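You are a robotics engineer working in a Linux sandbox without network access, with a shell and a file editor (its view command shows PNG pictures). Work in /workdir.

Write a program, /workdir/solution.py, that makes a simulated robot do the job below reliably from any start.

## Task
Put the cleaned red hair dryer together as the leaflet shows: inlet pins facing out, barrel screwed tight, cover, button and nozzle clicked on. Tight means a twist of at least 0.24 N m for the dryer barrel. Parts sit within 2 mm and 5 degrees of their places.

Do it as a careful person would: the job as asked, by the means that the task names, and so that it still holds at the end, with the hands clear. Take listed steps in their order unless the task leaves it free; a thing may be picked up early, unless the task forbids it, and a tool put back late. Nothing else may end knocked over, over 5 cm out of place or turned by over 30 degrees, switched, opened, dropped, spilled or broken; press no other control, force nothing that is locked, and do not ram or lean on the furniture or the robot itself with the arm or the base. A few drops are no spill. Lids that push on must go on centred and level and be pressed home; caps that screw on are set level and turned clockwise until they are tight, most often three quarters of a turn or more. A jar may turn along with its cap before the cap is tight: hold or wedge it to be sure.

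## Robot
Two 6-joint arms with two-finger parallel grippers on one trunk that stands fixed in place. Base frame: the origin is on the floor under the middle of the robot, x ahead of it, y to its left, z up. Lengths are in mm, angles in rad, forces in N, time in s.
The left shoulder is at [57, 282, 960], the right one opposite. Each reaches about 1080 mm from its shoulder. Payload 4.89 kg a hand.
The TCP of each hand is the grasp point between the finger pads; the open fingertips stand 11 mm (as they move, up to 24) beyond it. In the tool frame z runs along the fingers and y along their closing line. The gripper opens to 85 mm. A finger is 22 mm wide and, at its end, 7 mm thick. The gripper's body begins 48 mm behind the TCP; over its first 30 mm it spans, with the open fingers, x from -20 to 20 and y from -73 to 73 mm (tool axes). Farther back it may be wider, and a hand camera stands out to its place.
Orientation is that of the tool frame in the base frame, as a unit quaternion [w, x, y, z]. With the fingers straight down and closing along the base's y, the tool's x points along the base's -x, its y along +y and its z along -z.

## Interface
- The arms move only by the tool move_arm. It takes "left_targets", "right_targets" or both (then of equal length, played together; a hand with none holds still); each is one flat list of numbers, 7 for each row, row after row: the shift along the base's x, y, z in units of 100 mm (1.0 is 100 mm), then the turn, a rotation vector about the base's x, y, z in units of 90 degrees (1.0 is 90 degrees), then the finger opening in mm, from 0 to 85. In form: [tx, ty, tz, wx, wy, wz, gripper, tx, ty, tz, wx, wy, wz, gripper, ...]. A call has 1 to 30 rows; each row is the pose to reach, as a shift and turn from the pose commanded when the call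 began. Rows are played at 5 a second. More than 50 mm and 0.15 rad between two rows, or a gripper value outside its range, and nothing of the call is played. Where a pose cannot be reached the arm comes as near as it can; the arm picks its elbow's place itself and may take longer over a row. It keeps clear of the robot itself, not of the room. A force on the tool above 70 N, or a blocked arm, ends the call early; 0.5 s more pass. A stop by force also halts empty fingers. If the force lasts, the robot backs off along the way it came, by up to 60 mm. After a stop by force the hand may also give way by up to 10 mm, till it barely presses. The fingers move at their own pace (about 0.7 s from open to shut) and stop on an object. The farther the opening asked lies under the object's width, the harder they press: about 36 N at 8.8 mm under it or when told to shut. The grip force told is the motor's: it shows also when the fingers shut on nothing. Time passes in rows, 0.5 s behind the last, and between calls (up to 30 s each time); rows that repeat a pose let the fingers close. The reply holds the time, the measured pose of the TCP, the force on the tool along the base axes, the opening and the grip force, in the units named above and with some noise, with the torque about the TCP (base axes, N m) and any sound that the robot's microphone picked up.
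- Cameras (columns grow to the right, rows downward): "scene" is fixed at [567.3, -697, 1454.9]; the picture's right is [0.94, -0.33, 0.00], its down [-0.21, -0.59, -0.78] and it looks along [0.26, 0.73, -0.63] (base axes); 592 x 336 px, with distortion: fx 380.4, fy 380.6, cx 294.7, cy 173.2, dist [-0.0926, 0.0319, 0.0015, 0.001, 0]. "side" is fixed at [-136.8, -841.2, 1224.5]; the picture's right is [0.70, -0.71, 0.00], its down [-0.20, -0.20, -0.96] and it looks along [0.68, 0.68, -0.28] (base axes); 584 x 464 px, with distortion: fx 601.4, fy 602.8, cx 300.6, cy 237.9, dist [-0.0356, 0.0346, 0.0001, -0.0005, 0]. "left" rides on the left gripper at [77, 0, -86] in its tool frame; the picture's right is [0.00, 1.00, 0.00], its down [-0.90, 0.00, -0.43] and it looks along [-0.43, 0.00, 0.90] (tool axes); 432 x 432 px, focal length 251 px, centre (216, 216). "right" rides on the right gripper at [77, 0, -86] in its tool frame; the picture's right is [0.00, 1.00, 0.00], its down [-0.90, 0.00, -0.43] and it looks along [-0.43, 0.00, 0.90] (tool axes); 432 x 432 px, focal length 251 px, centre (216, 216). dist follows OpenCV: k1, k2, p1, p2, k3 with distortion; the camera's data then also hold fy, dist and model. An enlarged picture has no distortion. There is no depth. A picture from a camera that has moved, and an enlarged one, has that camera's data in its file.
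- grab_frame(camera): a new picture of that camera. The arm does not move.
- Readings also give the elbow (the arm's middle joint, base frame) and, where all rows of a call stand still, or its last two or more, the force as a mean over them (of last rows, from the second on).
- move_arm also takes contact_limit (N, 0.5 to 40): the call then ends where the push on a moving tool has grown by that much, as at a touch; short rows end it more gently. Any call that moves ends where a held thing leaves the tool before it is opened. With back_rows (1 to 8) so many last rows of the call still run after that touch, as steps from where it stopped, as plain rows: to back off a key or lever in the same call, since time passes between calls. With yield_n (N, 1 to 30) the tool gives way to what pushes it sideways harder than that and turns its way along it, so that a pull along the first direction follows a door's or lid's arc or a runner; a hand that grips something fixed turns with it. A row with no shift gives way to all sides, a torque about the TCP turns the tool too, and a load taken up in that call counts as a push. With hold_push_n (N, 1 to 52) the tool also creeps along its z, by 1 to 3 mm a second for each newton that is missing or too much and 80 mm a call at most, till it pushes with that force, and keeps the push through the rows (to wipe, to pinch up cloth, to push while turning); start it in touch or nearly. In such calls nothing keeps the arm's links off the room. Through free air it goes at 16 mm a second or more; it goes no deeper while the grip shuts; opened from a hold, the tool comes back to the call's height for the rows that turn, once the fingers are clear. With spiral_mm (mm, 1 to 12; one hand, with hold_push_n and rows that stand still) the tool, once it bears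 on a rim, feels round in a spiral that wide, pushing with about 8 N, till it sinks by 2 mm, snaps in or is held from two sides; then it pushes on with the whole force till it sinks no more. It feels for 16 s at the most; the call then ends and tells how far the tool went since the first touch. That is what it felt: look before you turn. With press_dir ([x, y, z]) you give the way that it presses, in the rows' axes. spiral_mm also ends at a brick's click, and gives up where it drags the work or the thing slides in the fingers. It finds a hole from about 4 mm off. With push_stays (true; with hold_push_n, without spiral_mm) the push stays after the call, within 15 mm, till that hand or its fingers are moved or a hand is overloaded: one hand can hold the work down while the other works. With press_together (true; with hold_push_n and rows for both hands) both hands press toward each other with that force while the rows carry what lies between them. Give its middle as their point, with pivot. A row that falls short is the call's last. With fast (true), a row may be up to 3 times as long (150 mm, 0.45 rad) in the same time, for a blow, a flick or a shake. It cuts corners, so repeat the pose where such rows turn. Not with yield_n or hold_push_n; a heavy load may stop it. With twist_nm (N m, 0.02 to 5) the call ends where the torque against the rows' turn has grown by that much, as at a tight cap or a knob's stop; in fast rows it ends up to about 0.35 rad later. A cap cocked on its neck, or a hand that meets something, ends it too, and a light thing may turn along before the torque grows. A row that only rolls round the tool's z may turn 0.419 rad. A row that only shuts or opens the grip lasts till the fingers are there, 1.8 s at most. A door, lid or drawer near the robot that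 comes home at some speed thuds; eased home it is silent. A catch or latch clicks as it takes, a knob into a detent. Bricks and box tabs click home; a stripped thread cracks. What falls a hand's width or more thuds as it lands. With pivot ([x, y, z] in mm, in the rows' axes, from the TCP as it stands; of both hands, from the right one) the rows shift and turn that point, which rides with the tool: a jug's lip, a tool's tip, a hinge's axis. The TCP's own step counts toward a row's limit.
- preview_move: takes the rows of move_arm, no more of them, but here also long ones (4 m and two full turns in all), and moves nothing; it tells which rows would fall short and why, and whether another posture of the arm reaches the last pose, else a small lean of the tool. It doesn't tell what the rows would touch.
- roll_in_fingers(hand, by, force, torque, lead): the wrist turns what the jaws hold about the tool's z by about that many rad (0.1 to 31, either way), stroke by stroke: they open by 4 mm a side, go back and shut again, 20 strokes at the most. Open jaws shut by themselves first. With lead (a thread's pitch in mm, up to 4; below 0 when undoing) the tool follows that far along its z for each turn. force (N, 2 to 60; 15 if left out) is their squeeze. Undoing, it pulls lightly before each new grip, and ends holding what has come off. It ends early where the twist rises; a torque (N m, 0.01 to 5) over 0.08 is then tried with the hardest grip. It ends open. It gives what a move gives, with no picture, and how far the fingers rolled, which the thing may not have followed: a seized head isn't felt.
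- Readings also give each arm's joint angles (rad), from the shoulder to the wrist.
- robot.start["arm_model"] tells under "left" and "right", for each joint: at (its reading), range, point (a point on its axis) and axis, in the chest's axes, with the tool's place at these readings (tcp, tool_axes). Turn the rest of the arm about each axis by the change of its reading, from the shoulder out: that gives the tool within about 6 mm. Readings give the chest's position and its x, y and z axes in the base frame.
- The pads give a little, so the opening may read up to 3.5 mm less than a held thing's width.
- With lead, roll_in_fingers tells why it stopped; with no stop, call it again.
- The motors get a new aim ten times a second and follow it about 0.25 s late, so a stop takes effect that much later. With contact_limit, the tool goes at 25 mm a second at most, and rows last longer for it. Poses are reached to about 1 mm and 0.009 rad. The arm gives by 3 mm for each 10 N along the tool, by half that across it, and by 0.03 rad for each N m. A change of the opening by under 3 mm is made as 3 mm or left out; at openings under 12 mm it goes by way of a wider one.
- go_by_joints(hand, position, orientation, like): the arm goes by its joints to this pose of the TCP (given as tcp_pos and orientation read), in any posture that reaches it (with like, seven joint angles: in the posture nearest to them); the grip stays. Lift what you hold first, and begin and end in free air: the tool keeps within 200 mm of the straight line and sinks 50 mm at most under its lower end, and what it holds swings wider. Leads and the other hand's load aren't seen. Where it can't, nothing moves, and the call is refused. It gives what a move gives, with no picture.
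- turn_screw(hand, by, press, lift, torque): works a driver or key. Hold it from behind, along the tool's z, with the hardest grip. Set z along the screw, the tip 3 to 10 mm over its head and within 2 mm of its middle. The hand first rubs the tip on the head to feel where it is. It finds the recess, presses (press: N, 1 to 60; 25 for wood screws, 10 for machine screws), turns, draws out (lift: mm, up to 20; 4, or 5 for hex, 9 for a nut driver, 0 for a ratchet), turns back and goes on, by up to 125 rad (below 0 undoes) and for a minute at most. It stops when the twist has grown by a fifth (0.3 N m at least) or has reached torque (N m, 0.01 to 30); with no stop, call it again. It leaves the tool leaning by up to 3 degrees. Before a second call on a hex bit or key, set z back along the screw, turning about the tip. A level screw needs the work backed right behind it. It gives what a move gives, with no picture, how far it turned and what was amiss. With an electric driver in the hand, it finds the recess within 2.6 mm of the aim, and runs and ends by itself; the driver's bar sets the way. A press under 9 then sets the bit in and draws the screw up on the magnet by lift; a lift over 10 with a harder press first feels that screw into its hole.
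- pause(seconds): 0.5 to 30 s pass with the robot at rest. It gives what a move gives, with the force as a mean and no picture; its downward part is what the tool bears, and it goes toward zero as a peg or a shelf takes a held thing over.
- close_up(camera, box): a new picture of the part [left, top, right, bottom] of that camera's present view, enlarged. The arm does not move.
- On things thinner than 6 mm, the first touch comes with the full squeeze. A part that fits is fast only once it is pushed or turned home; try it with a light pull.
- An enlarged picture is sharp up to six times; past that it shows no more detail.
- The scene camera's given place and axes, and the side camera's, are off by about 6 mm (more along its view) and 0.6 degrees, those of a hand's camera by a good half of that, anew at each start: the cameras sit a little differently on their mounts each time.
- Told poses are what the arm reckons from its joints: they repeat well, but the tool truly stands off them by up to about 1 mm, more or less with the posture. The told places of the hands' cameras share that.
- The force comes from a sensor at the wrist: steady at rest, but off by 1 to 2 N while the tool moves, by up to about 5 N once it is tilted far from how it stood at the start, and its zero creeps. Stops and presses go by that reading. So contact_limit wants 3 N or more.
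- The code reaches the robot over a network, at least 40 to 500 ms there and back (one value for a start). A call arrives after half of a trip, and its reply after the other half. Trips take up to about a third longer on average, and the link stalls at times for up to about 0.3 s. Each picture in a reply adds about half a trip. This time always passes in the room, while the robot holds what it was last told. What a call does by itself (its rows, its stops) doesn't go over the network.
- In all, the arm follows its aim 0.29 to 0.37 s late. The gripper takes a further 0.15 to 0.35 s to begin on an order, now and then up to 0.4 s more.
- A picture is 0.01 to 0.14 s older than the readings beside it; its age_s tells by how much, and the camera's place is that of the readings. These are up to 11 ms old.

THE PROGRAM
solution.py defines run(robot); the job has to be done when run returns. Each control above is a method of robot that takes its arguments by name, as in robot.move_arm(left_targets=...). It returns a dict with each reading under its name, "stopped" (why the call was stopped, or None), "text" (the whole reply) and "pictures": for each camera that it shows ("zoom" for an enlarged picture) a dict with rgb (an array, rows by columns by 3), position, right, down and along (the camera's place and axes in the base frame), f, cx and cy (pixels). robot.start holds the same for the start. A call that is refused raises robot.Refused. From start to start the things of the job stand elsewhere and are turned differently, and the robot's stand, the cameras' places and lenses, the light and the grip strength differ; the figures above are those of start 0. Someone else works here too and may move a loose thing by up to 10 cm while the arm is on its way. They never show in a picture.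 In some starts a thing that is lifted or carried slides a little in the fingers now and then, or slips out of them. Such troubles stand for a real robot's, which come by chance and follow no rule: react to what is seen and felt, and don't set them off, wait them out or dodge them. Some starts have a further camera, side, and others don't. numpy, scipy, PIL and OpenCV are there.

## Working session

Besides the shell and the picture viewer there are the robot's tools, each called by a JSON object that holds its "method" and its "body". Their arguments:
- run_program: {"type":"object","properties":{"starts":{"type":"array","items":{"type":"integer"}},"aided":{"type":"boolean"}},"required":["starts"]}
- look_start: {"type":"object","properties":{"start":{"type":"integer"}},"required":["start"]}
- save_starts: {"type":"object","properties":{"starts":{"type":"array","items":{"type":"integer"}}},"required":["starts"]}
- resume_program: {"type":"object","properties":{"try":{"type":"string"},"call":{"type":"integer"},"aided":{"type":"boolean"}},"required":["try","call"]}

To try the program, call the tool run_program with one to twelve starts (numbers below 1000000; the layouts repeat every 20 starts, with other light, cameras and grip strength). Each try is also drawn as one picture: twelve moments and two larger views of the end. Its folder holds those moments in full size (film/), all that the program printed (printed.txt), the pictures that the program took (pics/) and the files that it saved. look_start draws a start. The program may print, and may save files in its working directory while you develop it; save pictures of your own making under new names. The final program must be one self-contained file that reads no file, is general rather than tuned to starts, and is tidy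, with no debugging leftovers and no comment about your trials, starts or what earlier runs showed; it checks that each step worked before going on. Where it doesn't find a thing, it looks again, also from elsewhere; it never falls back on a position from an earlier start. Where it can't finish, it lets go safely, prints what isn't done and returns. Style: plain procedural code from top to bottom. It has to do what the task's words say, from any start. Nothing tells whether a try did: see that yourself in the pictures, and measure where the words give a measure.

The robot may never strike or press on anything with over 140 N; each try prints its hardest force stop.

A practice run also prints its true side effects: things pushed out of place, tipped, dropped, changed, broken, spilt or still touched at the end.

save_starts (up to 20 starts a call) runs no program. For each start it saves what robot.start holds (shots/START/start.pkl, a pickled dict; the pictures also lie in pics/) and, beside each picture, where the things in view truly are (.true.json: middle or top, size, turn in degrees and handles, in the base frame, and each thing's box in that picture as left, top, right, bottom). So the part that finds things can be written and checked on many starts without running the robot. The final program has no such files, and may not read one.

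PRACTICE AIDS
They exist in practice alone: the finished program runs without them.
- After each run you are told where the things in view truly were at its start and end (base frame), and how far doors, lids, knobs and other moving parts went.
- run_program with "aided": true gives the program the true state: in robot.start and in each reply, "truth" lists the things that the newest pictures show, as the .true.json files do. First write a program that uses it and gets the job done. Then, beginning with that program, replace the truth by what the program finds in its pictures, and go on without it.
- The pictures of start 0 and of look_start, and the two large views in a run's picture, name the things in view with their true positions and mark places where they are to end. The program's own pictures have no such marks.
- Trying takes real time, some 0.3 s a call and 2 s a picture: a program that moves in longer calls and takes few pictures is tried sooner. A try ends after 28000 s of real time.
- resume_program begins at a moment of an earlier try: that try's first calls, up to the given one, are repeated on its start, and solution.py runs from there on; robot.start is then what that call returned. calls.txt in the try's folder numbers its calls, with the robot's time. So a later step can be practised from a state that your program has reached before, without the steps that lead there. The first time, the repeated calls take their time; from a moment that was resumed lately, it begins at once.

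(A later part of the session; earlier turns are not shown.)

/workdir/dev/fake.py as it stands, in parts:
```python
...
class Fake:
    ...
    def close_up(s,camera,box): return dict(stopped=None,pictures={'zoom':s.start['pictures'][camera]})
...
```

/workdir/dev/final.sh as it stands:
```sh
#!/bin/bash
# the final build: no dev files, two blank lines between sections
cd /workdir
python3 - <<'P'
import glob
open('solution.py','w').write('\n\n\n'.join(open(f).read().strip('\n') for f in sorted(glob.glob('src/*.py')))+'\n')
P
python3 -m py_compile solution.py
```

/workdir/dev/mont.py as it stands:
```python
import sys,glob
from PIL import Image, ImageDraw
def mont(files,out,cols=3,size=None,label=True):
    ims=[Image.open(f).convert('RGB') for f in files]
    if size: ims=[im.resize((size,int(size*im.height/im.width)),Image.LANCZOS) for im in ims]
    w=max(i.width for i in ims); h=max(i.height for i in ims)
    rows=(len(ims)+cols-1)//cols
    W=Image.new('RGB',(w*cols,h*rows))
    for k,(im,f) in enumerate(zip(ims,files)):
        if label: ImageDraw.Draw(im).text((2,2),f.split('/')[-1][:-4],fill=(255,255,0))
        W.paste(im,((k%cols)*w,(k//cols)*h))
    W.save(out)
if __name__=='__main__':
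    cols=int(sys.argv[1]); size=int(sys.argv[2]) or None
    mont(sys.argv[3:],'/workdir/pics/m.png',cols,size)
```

```bash
cd /workdir && P=runs/046_start368/pics; python3 dev/mont.py 5 250 $(for n in 805 812 813 824 826 828 830 833 840 841 852 854 858 865 866 878 880 883 890 891; do ls $P/${n}_*.png; done); cp pics/m.png pics/m368a.png; ls $P | grep png | head -150 | tr '\n' ' '
```

```text
000_left.png 000_right.png 000_scene.png 000_side.png 005_zoom.png 006_zoom.png 007_zoom.png 011_zoom.png 012_zoom.png 013_zoom.png 017_zoom.png 018_zoom.png 019_zoom.png 020_zoom.png 022_zoom.png 025_zoom.png 028_zoom.png 029_zoom.png 030_zoom.png 031_zoom.png 033_zoom.png 034_zoom.png 035_zoom.png 036_zoom.png 038_zoom.png 039_zoom.png 041_zoom.png 042_zoom.png 046_zoom.png 047_zoom.png 048_zoom.png 049_zoom.png 051_zoom.png 052_zoom.png 053_zoom.png 054_zoom.png 056_zoom.png 057_zoom.png 059_zoom.png 060_zoom.png 063_zoom.png 065_zoom.png 068_zoom.png 071_zoom.png 073_zoom.png 077_zoom.png 085_zoom.png 086_zoom.png 1000_zoom.png 1002_zoom.png 1003_zoom.png 1004_zoom.png 1005_zoom.png 1008_zoom.png 1009_zoom.png 100_zoom.png 1010_zoom.png 1011_zoom.png 1013_zoom.png 1014_zoom.png 1015_zoom.png 1016_zoom.png 1018_zoom.png 1019_zoom.png 1020_zoom.png 1021_zoom.png 1024_zoom.png 1025_zoom.png 1026_zoom.png 1027_zoom.png 1029_zoom.png 1030_zoom.png 1031_zoom.png 1032_zoom.png 1034_zoom.png 1035_zoom.png 1036_zoom.png 1037_zoom.png 1040_zoom.png 1041_zoom.png 1042_zoom.png 1043_zoom.png 1045_zoom.png 1046_zoom.png 1047_zoom.png 1048_zoom.png 104_zoom.png 1050_zoom.png 1051_zoom.png 1052_zoom.png 1053_zoom.png 1057_zoom.png 1059_zoom.png 105_zoom.png 1061_zoom.png 1064_zoom.png 1068_zoom.png 1069_zoom.png 106_zoom.png 1070_zoom.png 1071_zoom.png 1073_zoom.png 1074_zoom.png 1075_zoom.png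 1076_zoom.png 1078_zoom.png 1079_zoom.png 107_zoom.png 1080_zoom.png 1081_zoom.png 1084_zoom.png 1085_zoom.png 1086_zoom.png 1087_zoom.png 1089_zoom.png 1090_zoom.png 1091_zoom.png 1092_zoom.png 1094_zoom.png 1095_zoom.png 1096_zoom.png 1097_zoom.png 1101_zoom.png 1102_zoom.png 1103_zoom.png 1104_zoom.png 1106_zoom.png 1107_zoom.png 1108_zoom.png 1109_zoom.png 110_zoom.png 1111_zoom.png 1112_zoom.png 1113_zoom.png 1114_zoom.png 1117_zoom.png 1118_zoom.png 1119_zoom.png 111_zoom.png 1120_zoom.png 1122_zoom.png 1123_zoom.png 1124_zoom.png 1125_zoom.png 1127_zoom.png 1128_zoom.png 1129_zoom.png 112_zoom.png 1130_zoom.png 1133_zoom.png ls: cannot access 'runs/046_start368/pics/805_*.png': No such file or directory
ls: cannot access 'runs/046_start368/pics/826_*.png': No such file or directory
ls: cannot access 'runs/046_start368/pics/840_*.png': No such file or directory
ls: cannot access 'runs/046_start368/pics/841_*.png': No such file or directory
ls: cannot access 'runs/046_start368/pics/852_*.png': No such file or directory
ls: cannot access 'runs/046_start368/pics/854_*.png': No such file or directory
ls: cannot access 'runs/046_start368/pics/858_*.png': No such file or directory
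ls: cannot access 'runs/046_start368/pics/865_*.png': No such file or directory
ls: cannot access 'runs/046_start368/pics/866_*.png': No such file or directory
ls: cannot access 'runs/046_start368/pics/883_*.png': No such file or directory
ls: cannot access 'runs/046_start368/pics/890_*.png': No such file or directory
ls: cannot access 'runs/046_start368/pics/891_*.png': No such file or directory
```

View /workdir/pics/m368a.png

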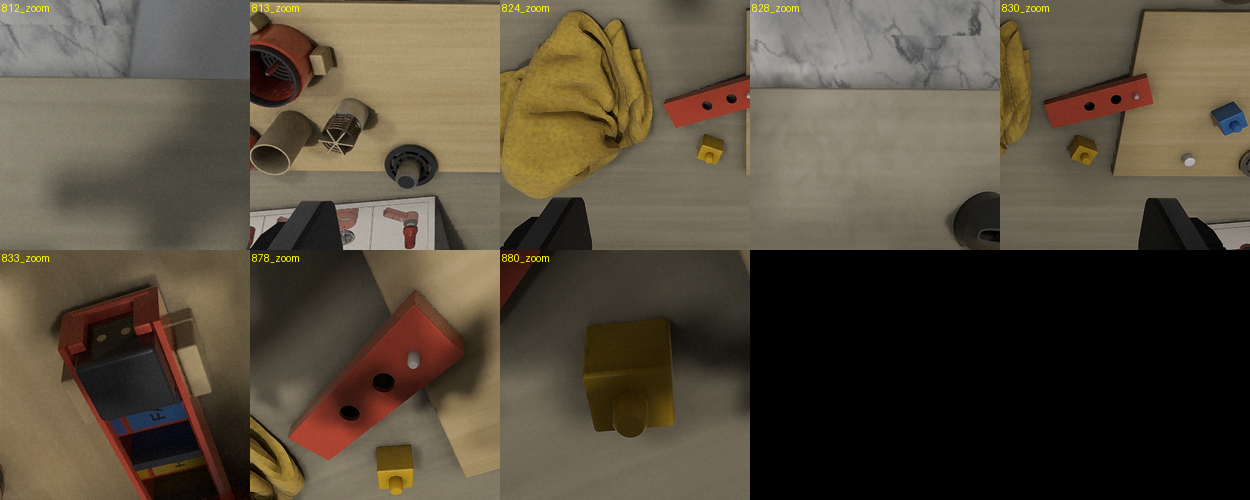

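```bash
cd /workdir && cat > /tmp/map.py <<'P'
import glob,re,json,sys
run=sys.argv[1]
calls=[l.split() for l in open(run+'/calls.txt')]
z=[c for c in calls if c[3]=='close_up']
pics=sorted(glob.glob(run+'/pics/*_zoom.png'),key=lambda f:int(re.findall(r'(\d+)_zoom',f)[0]))
print(len(z),len(pics),file=sys.stderr)
a,b=int(sys.argv[2]),int(sys.argv[3])
print(' '.join(p for c,p in zip(z,pics) if a<=int(c[0])<=b))
print([(c[0],p.split('/')[-1][:-9]) for c,p in zip(z,pics) if a<=int(c[0])<=b],file=sys.stderr)
P
python3 dev/mont.py 6 230 $(python3 /tmp/map.py runs/046_start368 790 904); cp pics/m.png pics/m368a.png
python3 dev/mont.py 6 230 $(python3 /tmp/map.py runs/046_start368 62 135); cp pics/m.png pics/m368b.png; awk '$1>60 && $1<135' runs/046_start368/calls.txt | awk '{printf "%s:%s:%s ", $1,$2,substr($4,1,1)} END {print ""}'
```

```text
61:102.7:m 62:102.7:c 63:106.0:m 64:108.9:m 65:108.9:c 66:109.9:m 67:112.5:m 68:114.8:m 69:116.3:m 70:122.1:m 71:122.2:c 72:122.7:c 73:125.2:m 74:127.9:m 75:129.0:m 76:130.7:m 77:131.8:m 78:133.2:m 79:135.1:m 80:136.0:m 81:141.6:m 82:145.9:m 83:146.0:c 84:147.8:m 85:148.8:m 86:152.2:m 87:152.3:c 88:152.4:c 89:152.5:c 90:152.6:c 91:154.7:m 92:154.8:c 93:154.9:c 94:155.0:c 95:155.2:c 96:157.3:m 97:157.3:c 98:157.4:c 99:157.5:c 100:157.6:c 101:160.0:m 102:163.0:m 103:163.1:c 104:163.2:c 105:163.3:c 106:163.4:c 107:165.4:m 108:165.5:c 109:165.6:c 110:165.7:c 111:165.8:c 112:167.9:m 113:167.9:c 114:168.0:c 115:168.2:c 116:168.2:c 117:174.2:m 118:178.2:m 119:178.3:c 120:183.1:m 121:183.1:c 122:190.5:m 123:192.4:m 124:192.5:c 125:195.8:m 126:195.8:c 127:199.3:m 128:199.4:c 129:204.0:m 130:206.5:m 131:209.6:m 132:213.5:m 133:215.0:m 134:220.4:m 1311 1311
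[('797', '848'), ('800', '851'), ('802', '853'), ('805', '856'), ('812', '863'), ('813', '864'), ('824', '876'), ('826', '878'), ('828', '880'), ('830', '882'), ('833', '885'), ('840', '892'), ('841', '893'), ('852', '904'), ('854', '907'), ('858', '911'), ('865', '918'), ('866', '919'), ('878', '931'), ('880', '933'), ('883', '936'), ('890', '944'), ('891', '945')]
1311 1311
[('62', '073'), ('65', '077'), ('71', '085'), ('72', '086'), ('83', '100'), ('87', '104'), ('88', '105'), ('89', '106'), ('90', '107'), ('92', '110'), ('93', '111'), ('94', '112'), ('95', '113'), ('97', '115'), ('98', '116'), ('99', '117'), ('100', '118'), ('103', '122'), ('104', '123'), ('105', '124'), ('106', '125'), ('108', '127'), ('109', '128'), ('110', '129'), ('111', '130'), ('113', '132'), ('114', '133'), ('115', '134'), ('116', '135'), ('119', '139'), ('121', '141'), ('124', '145'), ('126', '147'), ('128', '149')]
```

View /workdir/pics/m368a.png

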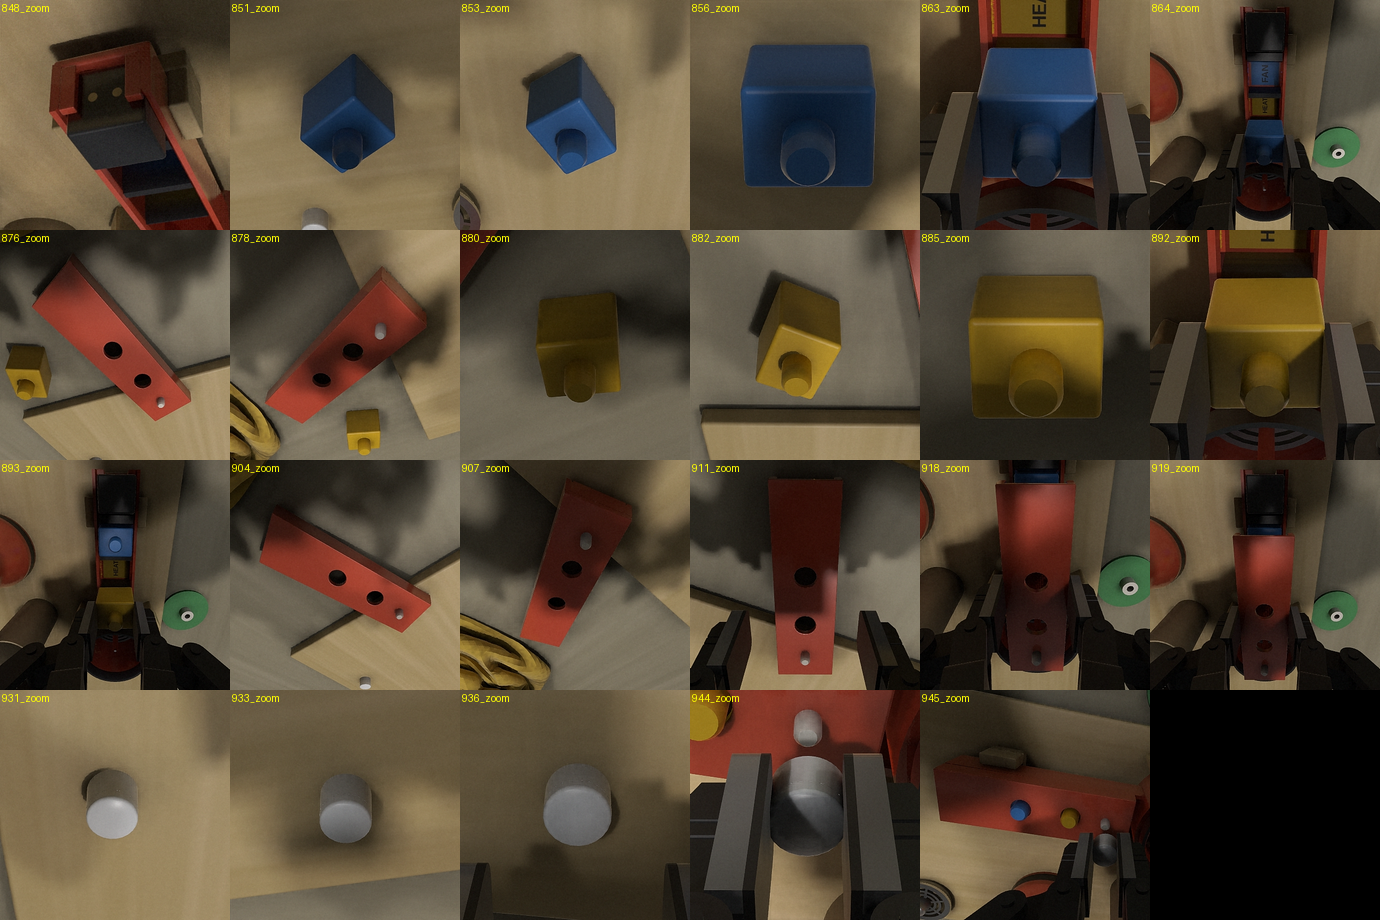

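View /workdir/pics/m368b.png

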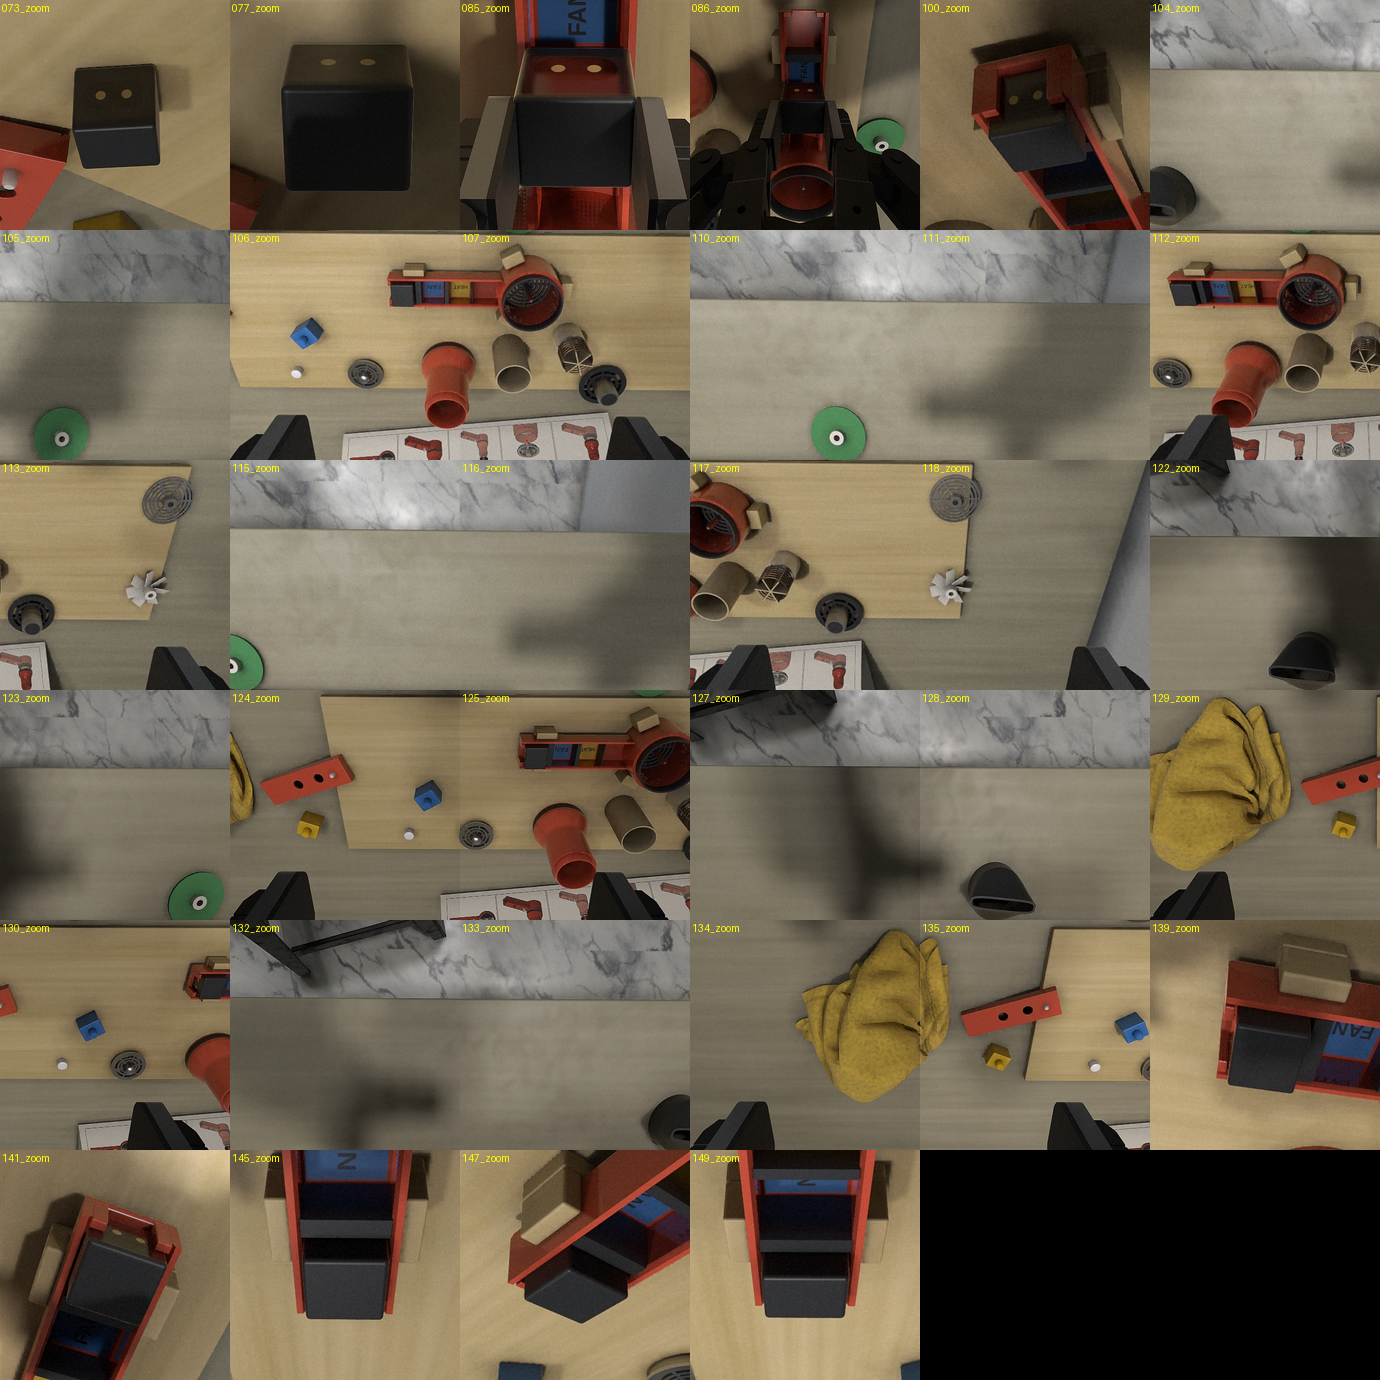

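```bash
cd /workdir && python3 dev/mont.py 6 200 $(python3 /tmp/map.py runs/046_start368 905 934); cp pics/m.png pics/m368c.png; P=runs/046_start368/pics; python3 dev/mont.py 3 432 $P/936_zoom.png $P/944_zoom.png $P/945_zoom.png; cp pics/m.png pics/m368d.png; cat $P/944_zoom.json; echo; sed -n '/cool button/,/^    "lint/p' src/20_parts.py | head -40; cat src/60_motion.py
```

```text
{"position": [714.4, 103.9, 933.4], "right": [-0.1786, 0.984, 0.0024], "down": [0.8878, 0.1601, 0.4315], "along": [0.4242, 0.0793, -0.902], "f": 1390.3, "cx": 249.2, "cy": -27.7, "age_s": 0.022}
    "cool button": part(button_shape(), (56.5, 0, 41.9), ((0, 0, 12), 0),
                        [pinch((0, 0, 7.5), 14, (4.5, 3, 2), (4.5, 2.5)), pinch((0, 0, 4.5), 14, (2, 1)),
                         pinch((0, 0, 6), 12, [3], axis=Z)], "handle cover",
                        alike=turns_about(6, *[(axis, 90) for axis in circle(1, 0, n=12)]),
                        sign=(shape(mark(circle(3.6, 0, n=24), -Z)), turns_about(6, (Y, 0), (Y, 180)), 0.07),
                        lying=[turn(Y, 90)], stops=(20, 120), joint="click", snug=1.5),
    "lint filter": disc_part(shape(tube("green", 7.5, 30.3, 0, 4.4), tube("white", 3.5, 7.5, 0, 14.4, n=24)), 4.4,

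# ---------------------------------------------------------------- moving and looking

LINK = dict(robot=None, reading={}, heard=[])
AIM = {}  # the pose that each hand was last told to take
OPENING = {}  # the opening that each hand was last told to have


class Trouble(Exception):
    """A step did not go as planned; the caller looks again and tries anew."""


def act(control, **arguments):
    robot = LINK["robot"]
    try:
        reply = getattr(robot, control)(**arguments)
    except robot.Refused as refusal:
        raise Trouble(f"{control} was refused: {refusal}") from refusal
    LINK["reading"].update(reply)
    LINK["heard"].append(str(reply.get("heard")))
    return reply


def reading(hand, what):
    return np.array(LINK["reading"][f"{hand}_{what}"], float)


def tool_pose(hand):
    pose = shift(*reading(hand, "tcp_pos"))
    pose[:3, :3] = Rotation.from_quat(np.roll(reading(hand, "orientation"), -1)).as_matrix()
    return pose


def play(hand, poses, opening=None, **options):
    """Plays up to 30 poses as one call, and keeps track of where the hand is aimed."""
    start = AIM[hand]
    opening = OPENING[hand] = OPENING[hand] if opening is None else float(np.clip(opening, 0, 85))
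    rows = [[*(pose - start)[:3, 3] / 100, *rotvec_between(start, pose) / (np.pi / 2), opening] for pose in poses]
    reply = act("move_arm", **{f"{hand}_targets": [float(v) for row in rows for v in row]}, **options)
    now = tool_pose(hand)
    strayed = (np.linalg.norm(now[:3, 3] - poses[-1][:3, 3]) > 2.5
               or np.linalg.norm(rotvec_between(now, poses[-1])) > 0.02)
    if reply["stopped"] or "hold_push_n" in options:
        AIM[hand] = now
    elif np.linalg.norm(reading(hand, "ft_force")) > 7:  # the arm gives way, but keeps its aim
        AIM[hand] = poses[-1]
    else:
        AIM[hand] = now if strayed else between(poses[-1], now, 0.25)
    return reply


def follow(hand, poses, opening=None, **options):
    """Plays any number of poses through free air."""
    for k in range(0, len(poses), 28):
        reply = play(hand, poses[k:k + 28], opening, **options)
        if reply["stopped"]:
            raise Trouble(f"the {hand} arm was stopped: {reply['stopped']}")
    if np.linalg.norm(tool_pose(hand)[:3, 3] - poses[-1][:3, 3]) > 8:
        raise Trouble(f"the {hand} arm fell short of its goal")


def line(start, end, step):
    count = int(np.clip(np.linalg.norm(end[:3, 3] - start[:3, 3]) / step + 1, 1, 28))
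    count = max(count, int(np.linalg.norm(rotvec_between(start, end)) / 0.1) + 1)
    return [between(start, end, k / count) for k in range(1, count + 1)]


def set_fingers(hand, opening):
    return play(hand, [AIM[hand]] * 3, opening)


def travel(hand, goal, opening=None):
    """Takes the hand and what it holds to the goal, clear of everything; the fingers take the opening on the way."""
    other = other_hand(hand)
    if np.linalg.norm(AIM[other][:3, 3] - parked(other)[:3, 3]) > 30 and not np.allclose(goal, parked(hand)):
        travel(other, parked(other))
    width, maps = float(reading(hand, "width")), relief()
    openings = width, width if opening is None else opening
    way = find_way(hand, AIM[hand], goal, openings, maps, HELD.get(hand))
    if way is None:
        raise Trouble(f"the {hand} arm has no clear way")
    rise, across, descent = way
    if rise and openings[1] > width + 3:
        follow(hand, rise)
    else:
        across = rise + across
    if not descent or clearance(hand, goal, max(openings), over_loose_parts(maps), HELD.get(hand), 10):
        follow(hand, across + descent, opening)
    else:
        follow(hand, across + across[-1:] * (3 - len(across)), opening)
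        follow(hand, descent, contact_limit=10)


def photograph(hand, box):
    """An enlarged picture of a box of the hand camera's view, with the fingers noted as hiding part of it."""
    picture = act("close_up", camera=hand, box=[int(v) for v in box])["pictures"]["zoom"]
    view = make_view(picture, tool_pose(hand) @ EYE[hand])
    return dict(view, tint=TINT[hand], screens=[(gripper_shape(round(float(reading(hand, "width")))), tool_pose(hand))])


def calibrate(hand):
    """Measures how the hand's camera sits, from how it sees the open fingers."""
    pads, EYE[hand] = open_pads_shape(), CAMERA
    boxes = ((80, 170, 352, 432), (60, 245, 195, 380), (237, 245, 372, 380))
    views = [dict(photograph(hand, box), eye=CAMERA, screens=[]) for box in boxes]
    rough = [fit(pads, shift(*offset), views[:1], widths=(4, 3, 2, 1.2, 0.6), stiff=(0.02,) * 3 + (30,) * 3)
             for offset in ((0, 0, 0), (4, 0, 0), (-4, 0, 0), (0, 4, 0), (0, -4, 0))]
    pose = max(rough, key=lambda p: agreement(pads, p, views[:1]))
    pose = fit(pads, pose, views, widths=(0.8, 0.5, 0.3, 0.25, 0.2))
    if agreement(pads, pose, views, width=0.25) < 0.45:
        raise Trouble(f"the {hand} camera does not make out the fingers")
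    EYE[hand] = inv(pose) @ CAMERA


def picture_of(hand, points, border=10.0):
    """A picture that just takes in the points and a border round them."""
    q = apply(inv(tool_pose(hand) @ EYE[hand]), points)
    depth = np.maximum(q[:, 2:], 20)
    uv = 216 + 251 * q[:, :2] / depth
    size = int(np.clip(np.ptp(uv, axis=0).max() + 2 * border * 251 / depth.mean(), 72, 432))
    corner = np.clip((uv.min(0) + uv.max(0) - size) / 2, 0, 432 - size).astype(int)
    return photograph(hand, [*corner, *(corner + size)])


def in_sight(eye, points, heights):
    """The share of the points that nothing in the height map hides from the eye."""
    rays = points[:, None] + np.arange(8, 200, 3.0)[:, None] * unit(eye - points)[:, None]
    return np.mean(np.all(rays[..., 2] > heights[cells(rays)], axis=1))


def viewpoint(hand, points, seen_from=(), without=(), facing=None, slant=40.0):
    """A tool pose that sees the points well, from another side than the rays seen_from, and its ray; or None."""
    maps, clear = over_loose_parts(relief()), height_map(without)
    middle = (points.min(0) + points.max(0)) / 2
    spread = np.linalg.norm(points - middle, axis=1).max()
    probes = points[::max(1, len(points) // 24)]
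    options = []
    for yaw, pitch, row, distance in product(range(-150, 180, 20), (10, -5, -20, -35), (120, 195), range(200, 401, 40)):
        tool = turn(Z, yaw) @ turn(Y, pitch) @ DOWN
        ray = unit((tool @ CAMERA)[:3, :3] @ (0, (row - 216) / 251, 1))
        tool = placed(tool, middle - distance * ray - apply(tool, CAMERA[:3, 3]))
        if spread / distance > (0.42 if row < 150 else 0.27) or not posture(hand, tool):
            continue
        apart = min([angle(ray, d) for d in seen_from] + [50])
        cost = (distance / 120 + abs(angle(ray, -Z) - slant) / 25 + (50 - apart) / 10
                + np.linalg.norm(rotvec_between(AIM[hand], tool)) * 0.25
                + (0 if facing is None else angle(-ray, facing) / 12))
        options.append((cost, tool, ray))
    best = None
    for cost, tool, ray in sorted(options, key=lambda o: o[0]):
        if best and cost > best[0]:
            break
        if clearance(hand, tool, 85, maps, height=17) >= 20:
            cost += 6 * (1 - in_sight(apply(tool, CAMERA[:3, 3]), probes, clear))
            if best is None or cost < best[0]:
                best = cost, tool, ray
    return best and best[1:]


def overview(hand, tool):
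    """A sharp picture of all that the camera sees in front of the fingers from this pose, joined from four."""
    travel(hand, tool, 85)
    parts = [[photograph(hand, (left, top, left + 144, top + 144)) for left in (72, 216)] for top in (0, 144)]
    first, rgb = parts[0][0], np.vstack([np.hstack([view["rgb"] for view in row]) for row in parts])
    view = make_view(dict(rgb=rgb, f=first["f"], cx=first["centre"][0], cy=first["centre"][1]), first["eye"])
    seam = slice(len(rgb) // 2 - 3, len(rgb) // 2 + 3)  # each quarter has an exposure of its own
    view["gx"][:, seam] = view["gy"][seam] = 0
    TINT[hand] = np.median(hues_and_lightness(rgb)[0], (0, 1))
    return dict(view, tint=TINT[hand], screens=first["screens"])


def over_table(y):
    return placed(turn(Y, -8) @ DOWN, (725, y, ROOM["table"] + 395))1311 1311
[('905', '959'), ('906', '960'), ('907', '961'), ('908', '962'), ('910', '964'), ('911', '965'), ('912', '966'), ('913', '967'), ('915', '969'), ('916', '970'), ('917', '971'), ('918', '972'), ('921', '975'), ('922', '976'), ('923', '977'), ('924', '978'), ('926', '980'), ('927', '981'), ('928', '982'), ('929', '983'), ('931', '985'), ('932', '986'), ('933', '987'), ('934', '988')]
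```

View /workdir/pics/m368c.png

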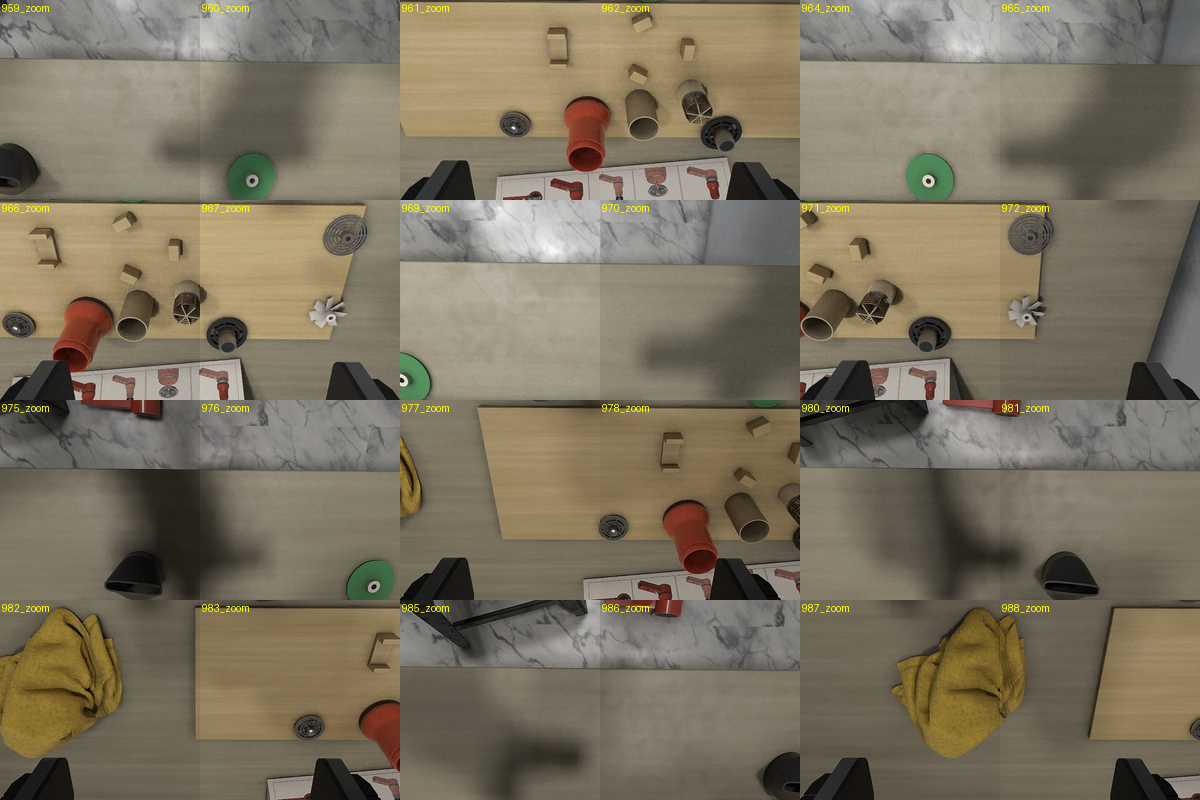

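View /workdir/pics/m368d.png

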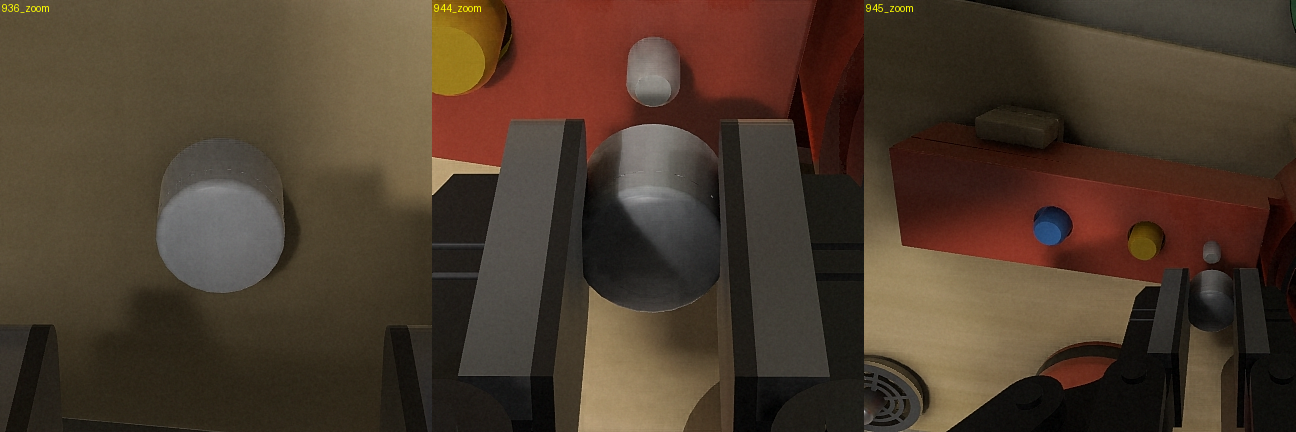

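```bash
cd /workdir && cat > solution.py <<'P'
import numpy as np
def show(tag, r):
    print(tag, {k: r[k] for k in r if k.startswith('right_') and 'joint' not in k and 'elbow' not in k}, r.get('stopped'), r.get('heard'))
def run(robot):
    show('start', robot.start)
    print(robot.start.get('text', '')[-600:])
    robot.close_up(camera='right', box=[140, 230, 292, 382])
    robot.grab_frame(camera='right')
    show('pause', robot.pause(seconds=0.5))
P
```

```text
(no output)
```

{"method": "resume_program", "body": {"try": "046_start368", "call": 898}}

```text
start 368: the program ran to its end; ended at 1495 s after 3 calls; force stops 0; side effects: td button is still touched; picture: runs/047_start368/film.png
truly, at the start (base frame, mm): lint filter middle [700.0, 162.0, 747.0], turned 11.0 degrees; hair guard middle [772.0, 456.0, 757.0], turned 153.0 degrees; fan wheel middle [899.0, 457.0, 762.0], turned 80.0 degrees; dryer motor middle [945.0, 300.0, 770.0], turned -168.0 degrees; heater coil middle [864.0, 237.0, 785.0], turned -161.0 degrees; heat sleeve middle [885.0, 161.0, 787.0], turned 160.0 degrees; front grille middle [929.0, -37.0, 762.0], turned 106.0 degrees; heat switch middle [914.0, -271.0, 758.0], turned -23.0 degrees; fan switch middle [857.0, -102.0, 770.0], turned 32.0 degrees; cord inlet middle [833.0, -165.0, 765.0], turned 136.0 degrees; dryer barrel middle [913.0, 80.0, 803.0], turned -90.0 degrees; dryer nozzle middle [689.0, -139.0, 773.0], turned -95.0 degrees; handle cover middle [842.0, -262.0, 757.0], turned -68.0 degrees; cool button middle [926.0, -132.0, 758.0], turned -156.0 degrees; dryer housing middle [790.0, 111.0, 781.0], turned -90.0 degrees; dryer board middle [845.0, 125.0, 759.0], turned -90.0 degrees
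truly, at the end (base frame, mm): lint filter middle [700.0, 162.0, 747.0], turned 11.0 degrees; hair guard middle [772.0, 456.0, 757.0], turned 153.0 degrees; fan wheel middle [899.0, 457.0, 762.0], turned 80.0 degrees; dryer motor middle [945.0, 300.0, 770.0], turned -168.0 degrees; heater coil middle [864.0, 237.0, 785.0], turned -161.0 degrees; heat sleeve middle [885.0, 161.0, 787.0], turned 160.0 degrees; front grille middle [929.0, -37.0, 762.0], turned 106.0 degrees; heat switch middle [788.0, 96.0, 794.0], turned 91.0 degrees; fan switch middle [789.0, 64.0, 796.0], turned 90.0 degrees; cord inlet middle [789.0, 29.0, 793.0], turned -89.0 degrees; dryer barrel middle [913.0, 80.0, 803.0], turned -90.0 degrees; dryer nozzle middle [689.0, -139.0, 773.0], turned -95.0 degrees; handle cover middle [788.0, 74.0, 805.0], turned -89.0 degrees; cool button middle [787.0, 120.0, 811.0], turned -149.0 degrees; dryer housing middle [789.0, 112.0, 792.0], turned -90.0 degrees; dryer board middle [845.0, 125.0, 759.0], turned -90.0 degrees
start {'right_tcp_pos': [790.4, 119.4, 836.7], 'right_orientation': [0.0, -0.093, 0.996, 0.003], 'right_ft_force': [0.0, 6.8, 0.3], 'right_mean force': [0.03, 6.64, 0.0], 'right_wrist_torque': [0.13, -0.06, -0.02], 'right_width': 13.7, 'right_grip_force': 41.6} None None
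les: [-0.035, -0.307, 0.0, 2.077, 2.033, 1.566, -0.033]
left_elbow: [-67.9, 408.0, 1365.0]
right_tcp_pos: [790.4, 119.4, 836.7]
right_orientation: [0.0, -0.093, 0.996, 0.003]
right_ft_force: [0.0, 6.8, 0.3]
right_mean force: [0.03, 6.64, 0.0]
right_wrist_torque: [0.13, -0.06, -0.02]
right_width: 13.7
right_grip_force: 41.6
right_joint angles: [0.485, 1.264, 0.0, 0.332, 1.599, 1.564, 0.298]
right_elbow: [415.1, -225.1, 1087.9]
right joints allow a turn about the tool's z of: [2.618, -3.316]
chest position: [0.0, -0.0, 960.2]
chest axes: [[1.0, 0.0, 0.0], [0.0, 1.0, -0.0002], [0.0, 0.0002, 1.0]]
pause {'right_tcp_pos': [790.4, 119.4, 836.8], 'right_orientation': [0.0, -0.093, 0.996, 0.003], 'right_ft_force': [0.1, 6.8, 0.3], 'right_mean force': [0.0, 6.74, 0.2], 'right_wrist_torque': [0.1, -0.05, -0.02], 'right_width': 13.7, 'right_grip_force': 41.8} None None
```

```bash
cd /workdir && dev/final.sh && md5sum solution.py; ls runs | tail -2
```

```text
998da307666c062f3483c80c27f814b0  solution.py
046_start427
047_start368
```

```bash
cd /workdir && ls runs/047_start368/pics runs/047_start368/film; python3 dev/mont.py 3 432 runs/047_start368/pics/*zoom.png $(ls runs/047_start368/pics/*right.png | tail -1); grep -n "def tip_length" -A8 src/*.py; grep -n "def guided_height" -A8 src/*.py;  grep -n "def in_seat" -A8 src/*.py; grep -n "def seat_poses" -A10 src/*.py; grep -n "cord inlet" -A5 src/20_parts.py; grep -n "^def part" -A16 src/20_parts.py
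```

```text
runs/047_start368/film:
00_0s.png
01_40s.png
02_106s.png
03_136s.png
04_204s.png
05_287s.png
06_427s.png
07_690s.png
08_953s.png
09_1133s.png
10_1328s.png
11_1495s.png

runs/047_start368/pics:
954_zoom.json
954_zoom.png
955_right.json
955_right.png
src/40_arm.py:61:def tip_length(opening):
src/40_arm.py-62-    """How far the fingertips stand beyond the TCP."""
src/40_arm.py-63-    return float(np.interp(opening, (14, 28, 42, 55, 70, 85), (24.6, 24.0, 22.6, 20.3, 16.6, 11.6)))
src/40_arm.py-64-
src/40_arm.py-65-
src/40_arm.py-66-def gripper_boxes(opening):
src/40_arm.py-67-    """The hand as boxes in the tool's frame: rows of low and high corners, with the two pads first."""
src/40_arm.py-68-    half, tip = opening / 2, tip_length(opening)
src/40_arm.py-69-    finger = [((-11, half, tip - 38), (11, half + 6.7, tip)), ((-8, half + 6.7, tip - 44), (8, half + 14, tip - 6)),
src/70_plan.py:84:def guided_height(name):
src/70_plan.py-85-    """The height over its seat below which the part is guided from the sides."""
src/70_plan.py-86-    return max(PARTS[name]["snug"] + 1.5, rise_over_seat(name) - 2)
src/70_plan.py-87-
src/70_plan.py-88-
src/70_plan.py-89-def in_seat(name):
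src/70_plan.py-90-    """Whether the part stands straight in its seat, or only needs pushing down."""
src/70_plan.py-91-    off = inv(nearest_seat(name, WHERE[name])) @ WHERE[name]
src/70_plan.py-92-    return (np.hypot(off[0, 3], off[1, 3]) < 3 and off[2, 3] < guided_height(name) + 1 and angle(off[:3, 2], Z) < 8
src/70_plan.py:89:def in_seat(name):
src/70_plan.py-90-    """Whether the part stands straight in its seat, or only needs pushing down."""
src/70_plan.py-91-    off = inv(nearest_seat(name, WHERE[name])) @ WHERE[name]
src/70_plan.py-92-    return (np.hypot(off[0, 3], off[1, 3]) < 3 and off[2, 3] < guided_height(name) + 1 and angle(off[:3, 2], Z) < 8
src/70_plan.py-93-            and angle(off[:3, 0], X) < 12)
src/70_plan.py-94-
src/70_plan.py-95-
src/70_plan.py-96-def choose_seat(hand, name, held, width, rise, maps):
src/70_plan.py-97-    """Of the part's equal seats, the one that the hand gets it into best: (cost, turn about its axis), or None."""
src/70_plan.py:63:def seat_poses(name):
src/70_plan.py-64-    """The part's equal poses in its seat, centred on the part that takes it."""
src/70_plan.py-65-    base, seat = PARTS[name]["base"], WHERE["housing"] @ PARTS[name]["seat"]
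src/70_plan.py-66-    if base in PARTS and base in ASSEMBLED:
src/70_plan.py-67-        seat[:2, 3] = (WHERE[base] @ inv(PARTS[base]["seat"]) @ PARTS[name]["seat"])[:2, 3]
src/70_plan.py-68-    return [seat @ turn(Z, yaw) for yaw in np.arange(0, 360, 360 / (PARTS[name]["folds"] or 24))]
src/70_plan.py-69-
src/70_plan.py-70-
src/70_plan.py-71-def nearest_seat(name, pose):
src/70_plan.py-72-    return min(seat_poses(name), key=lambda seat: np.linalg.norm(rotvec_between(seat, pose)))
src/70_plan.py-73-
150:    "cord inlet": part(shape(block("black", (-13, 13), (-14, 14), (0, 26), 1.2)), (146.4, 0, 12), ((0, 0, 26), 0),
151-                       [pinch((0, 0, 13), 28, (4, 0, -4), [-6]), pinch((0, 0, 13), 26, (4, 0, -4), [-6], X),
152-                        pinch((0, 0, 13), 26, (4, 0, -4), axis=Z)],
153-                       folds=1, repeat=180, lying=[turn(X, 90)], alike=turns_about(13, (Z, 90), (X, 90)),
154-                       sign=(pins_shape(), turns_about(13, (Y, 0), (Z, 180), (Y, 90), (Y, -90)), 0.13), stops=[90]),
155-    "fan switch": switch("blue", 111.8),
110:def part(model, seat, top, pinches, base="housing", folds=0, repeat=0, lying=(), alike=(), sign=None, stops=(),
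111-         joint="loose", snug=0.0, drop=0.0):
112-    """Describes a part.
113-
114-    seat: its place in the housing's frame, which has x along the handle; base is the part that centres it there.
115-    top: the point that is touched or pressed once it is in, and the opening of the fingers for that.
116-    folds: in how many ways it fits its seat in a full turn about its axis; 0 if in any.
117-    repeat: the turn about its axis after which it looks the same; 0 if it always does.
118-    lying: the turns that take it from upright to its other ways of resting.
119-    alike: the turns after which it looks nearly the same.
120-    sign: a small feature on one face, the turns that nothing else tells apart, and the contrast that proves it.
121-    stops: the tilts at which it may be let go when it can't be stood upright at once.
122-    joint: how it is made fast: loose, push, click or screw.
123-    snug: how far over its seat it begins to resist.
124-    drop: how far over its seat it is let go.
125-    """
126-    return dict(model=model, seat=shift(*seat), top=top, pinches=pinches, base=base, folds=folds, repeat=repeat,
```

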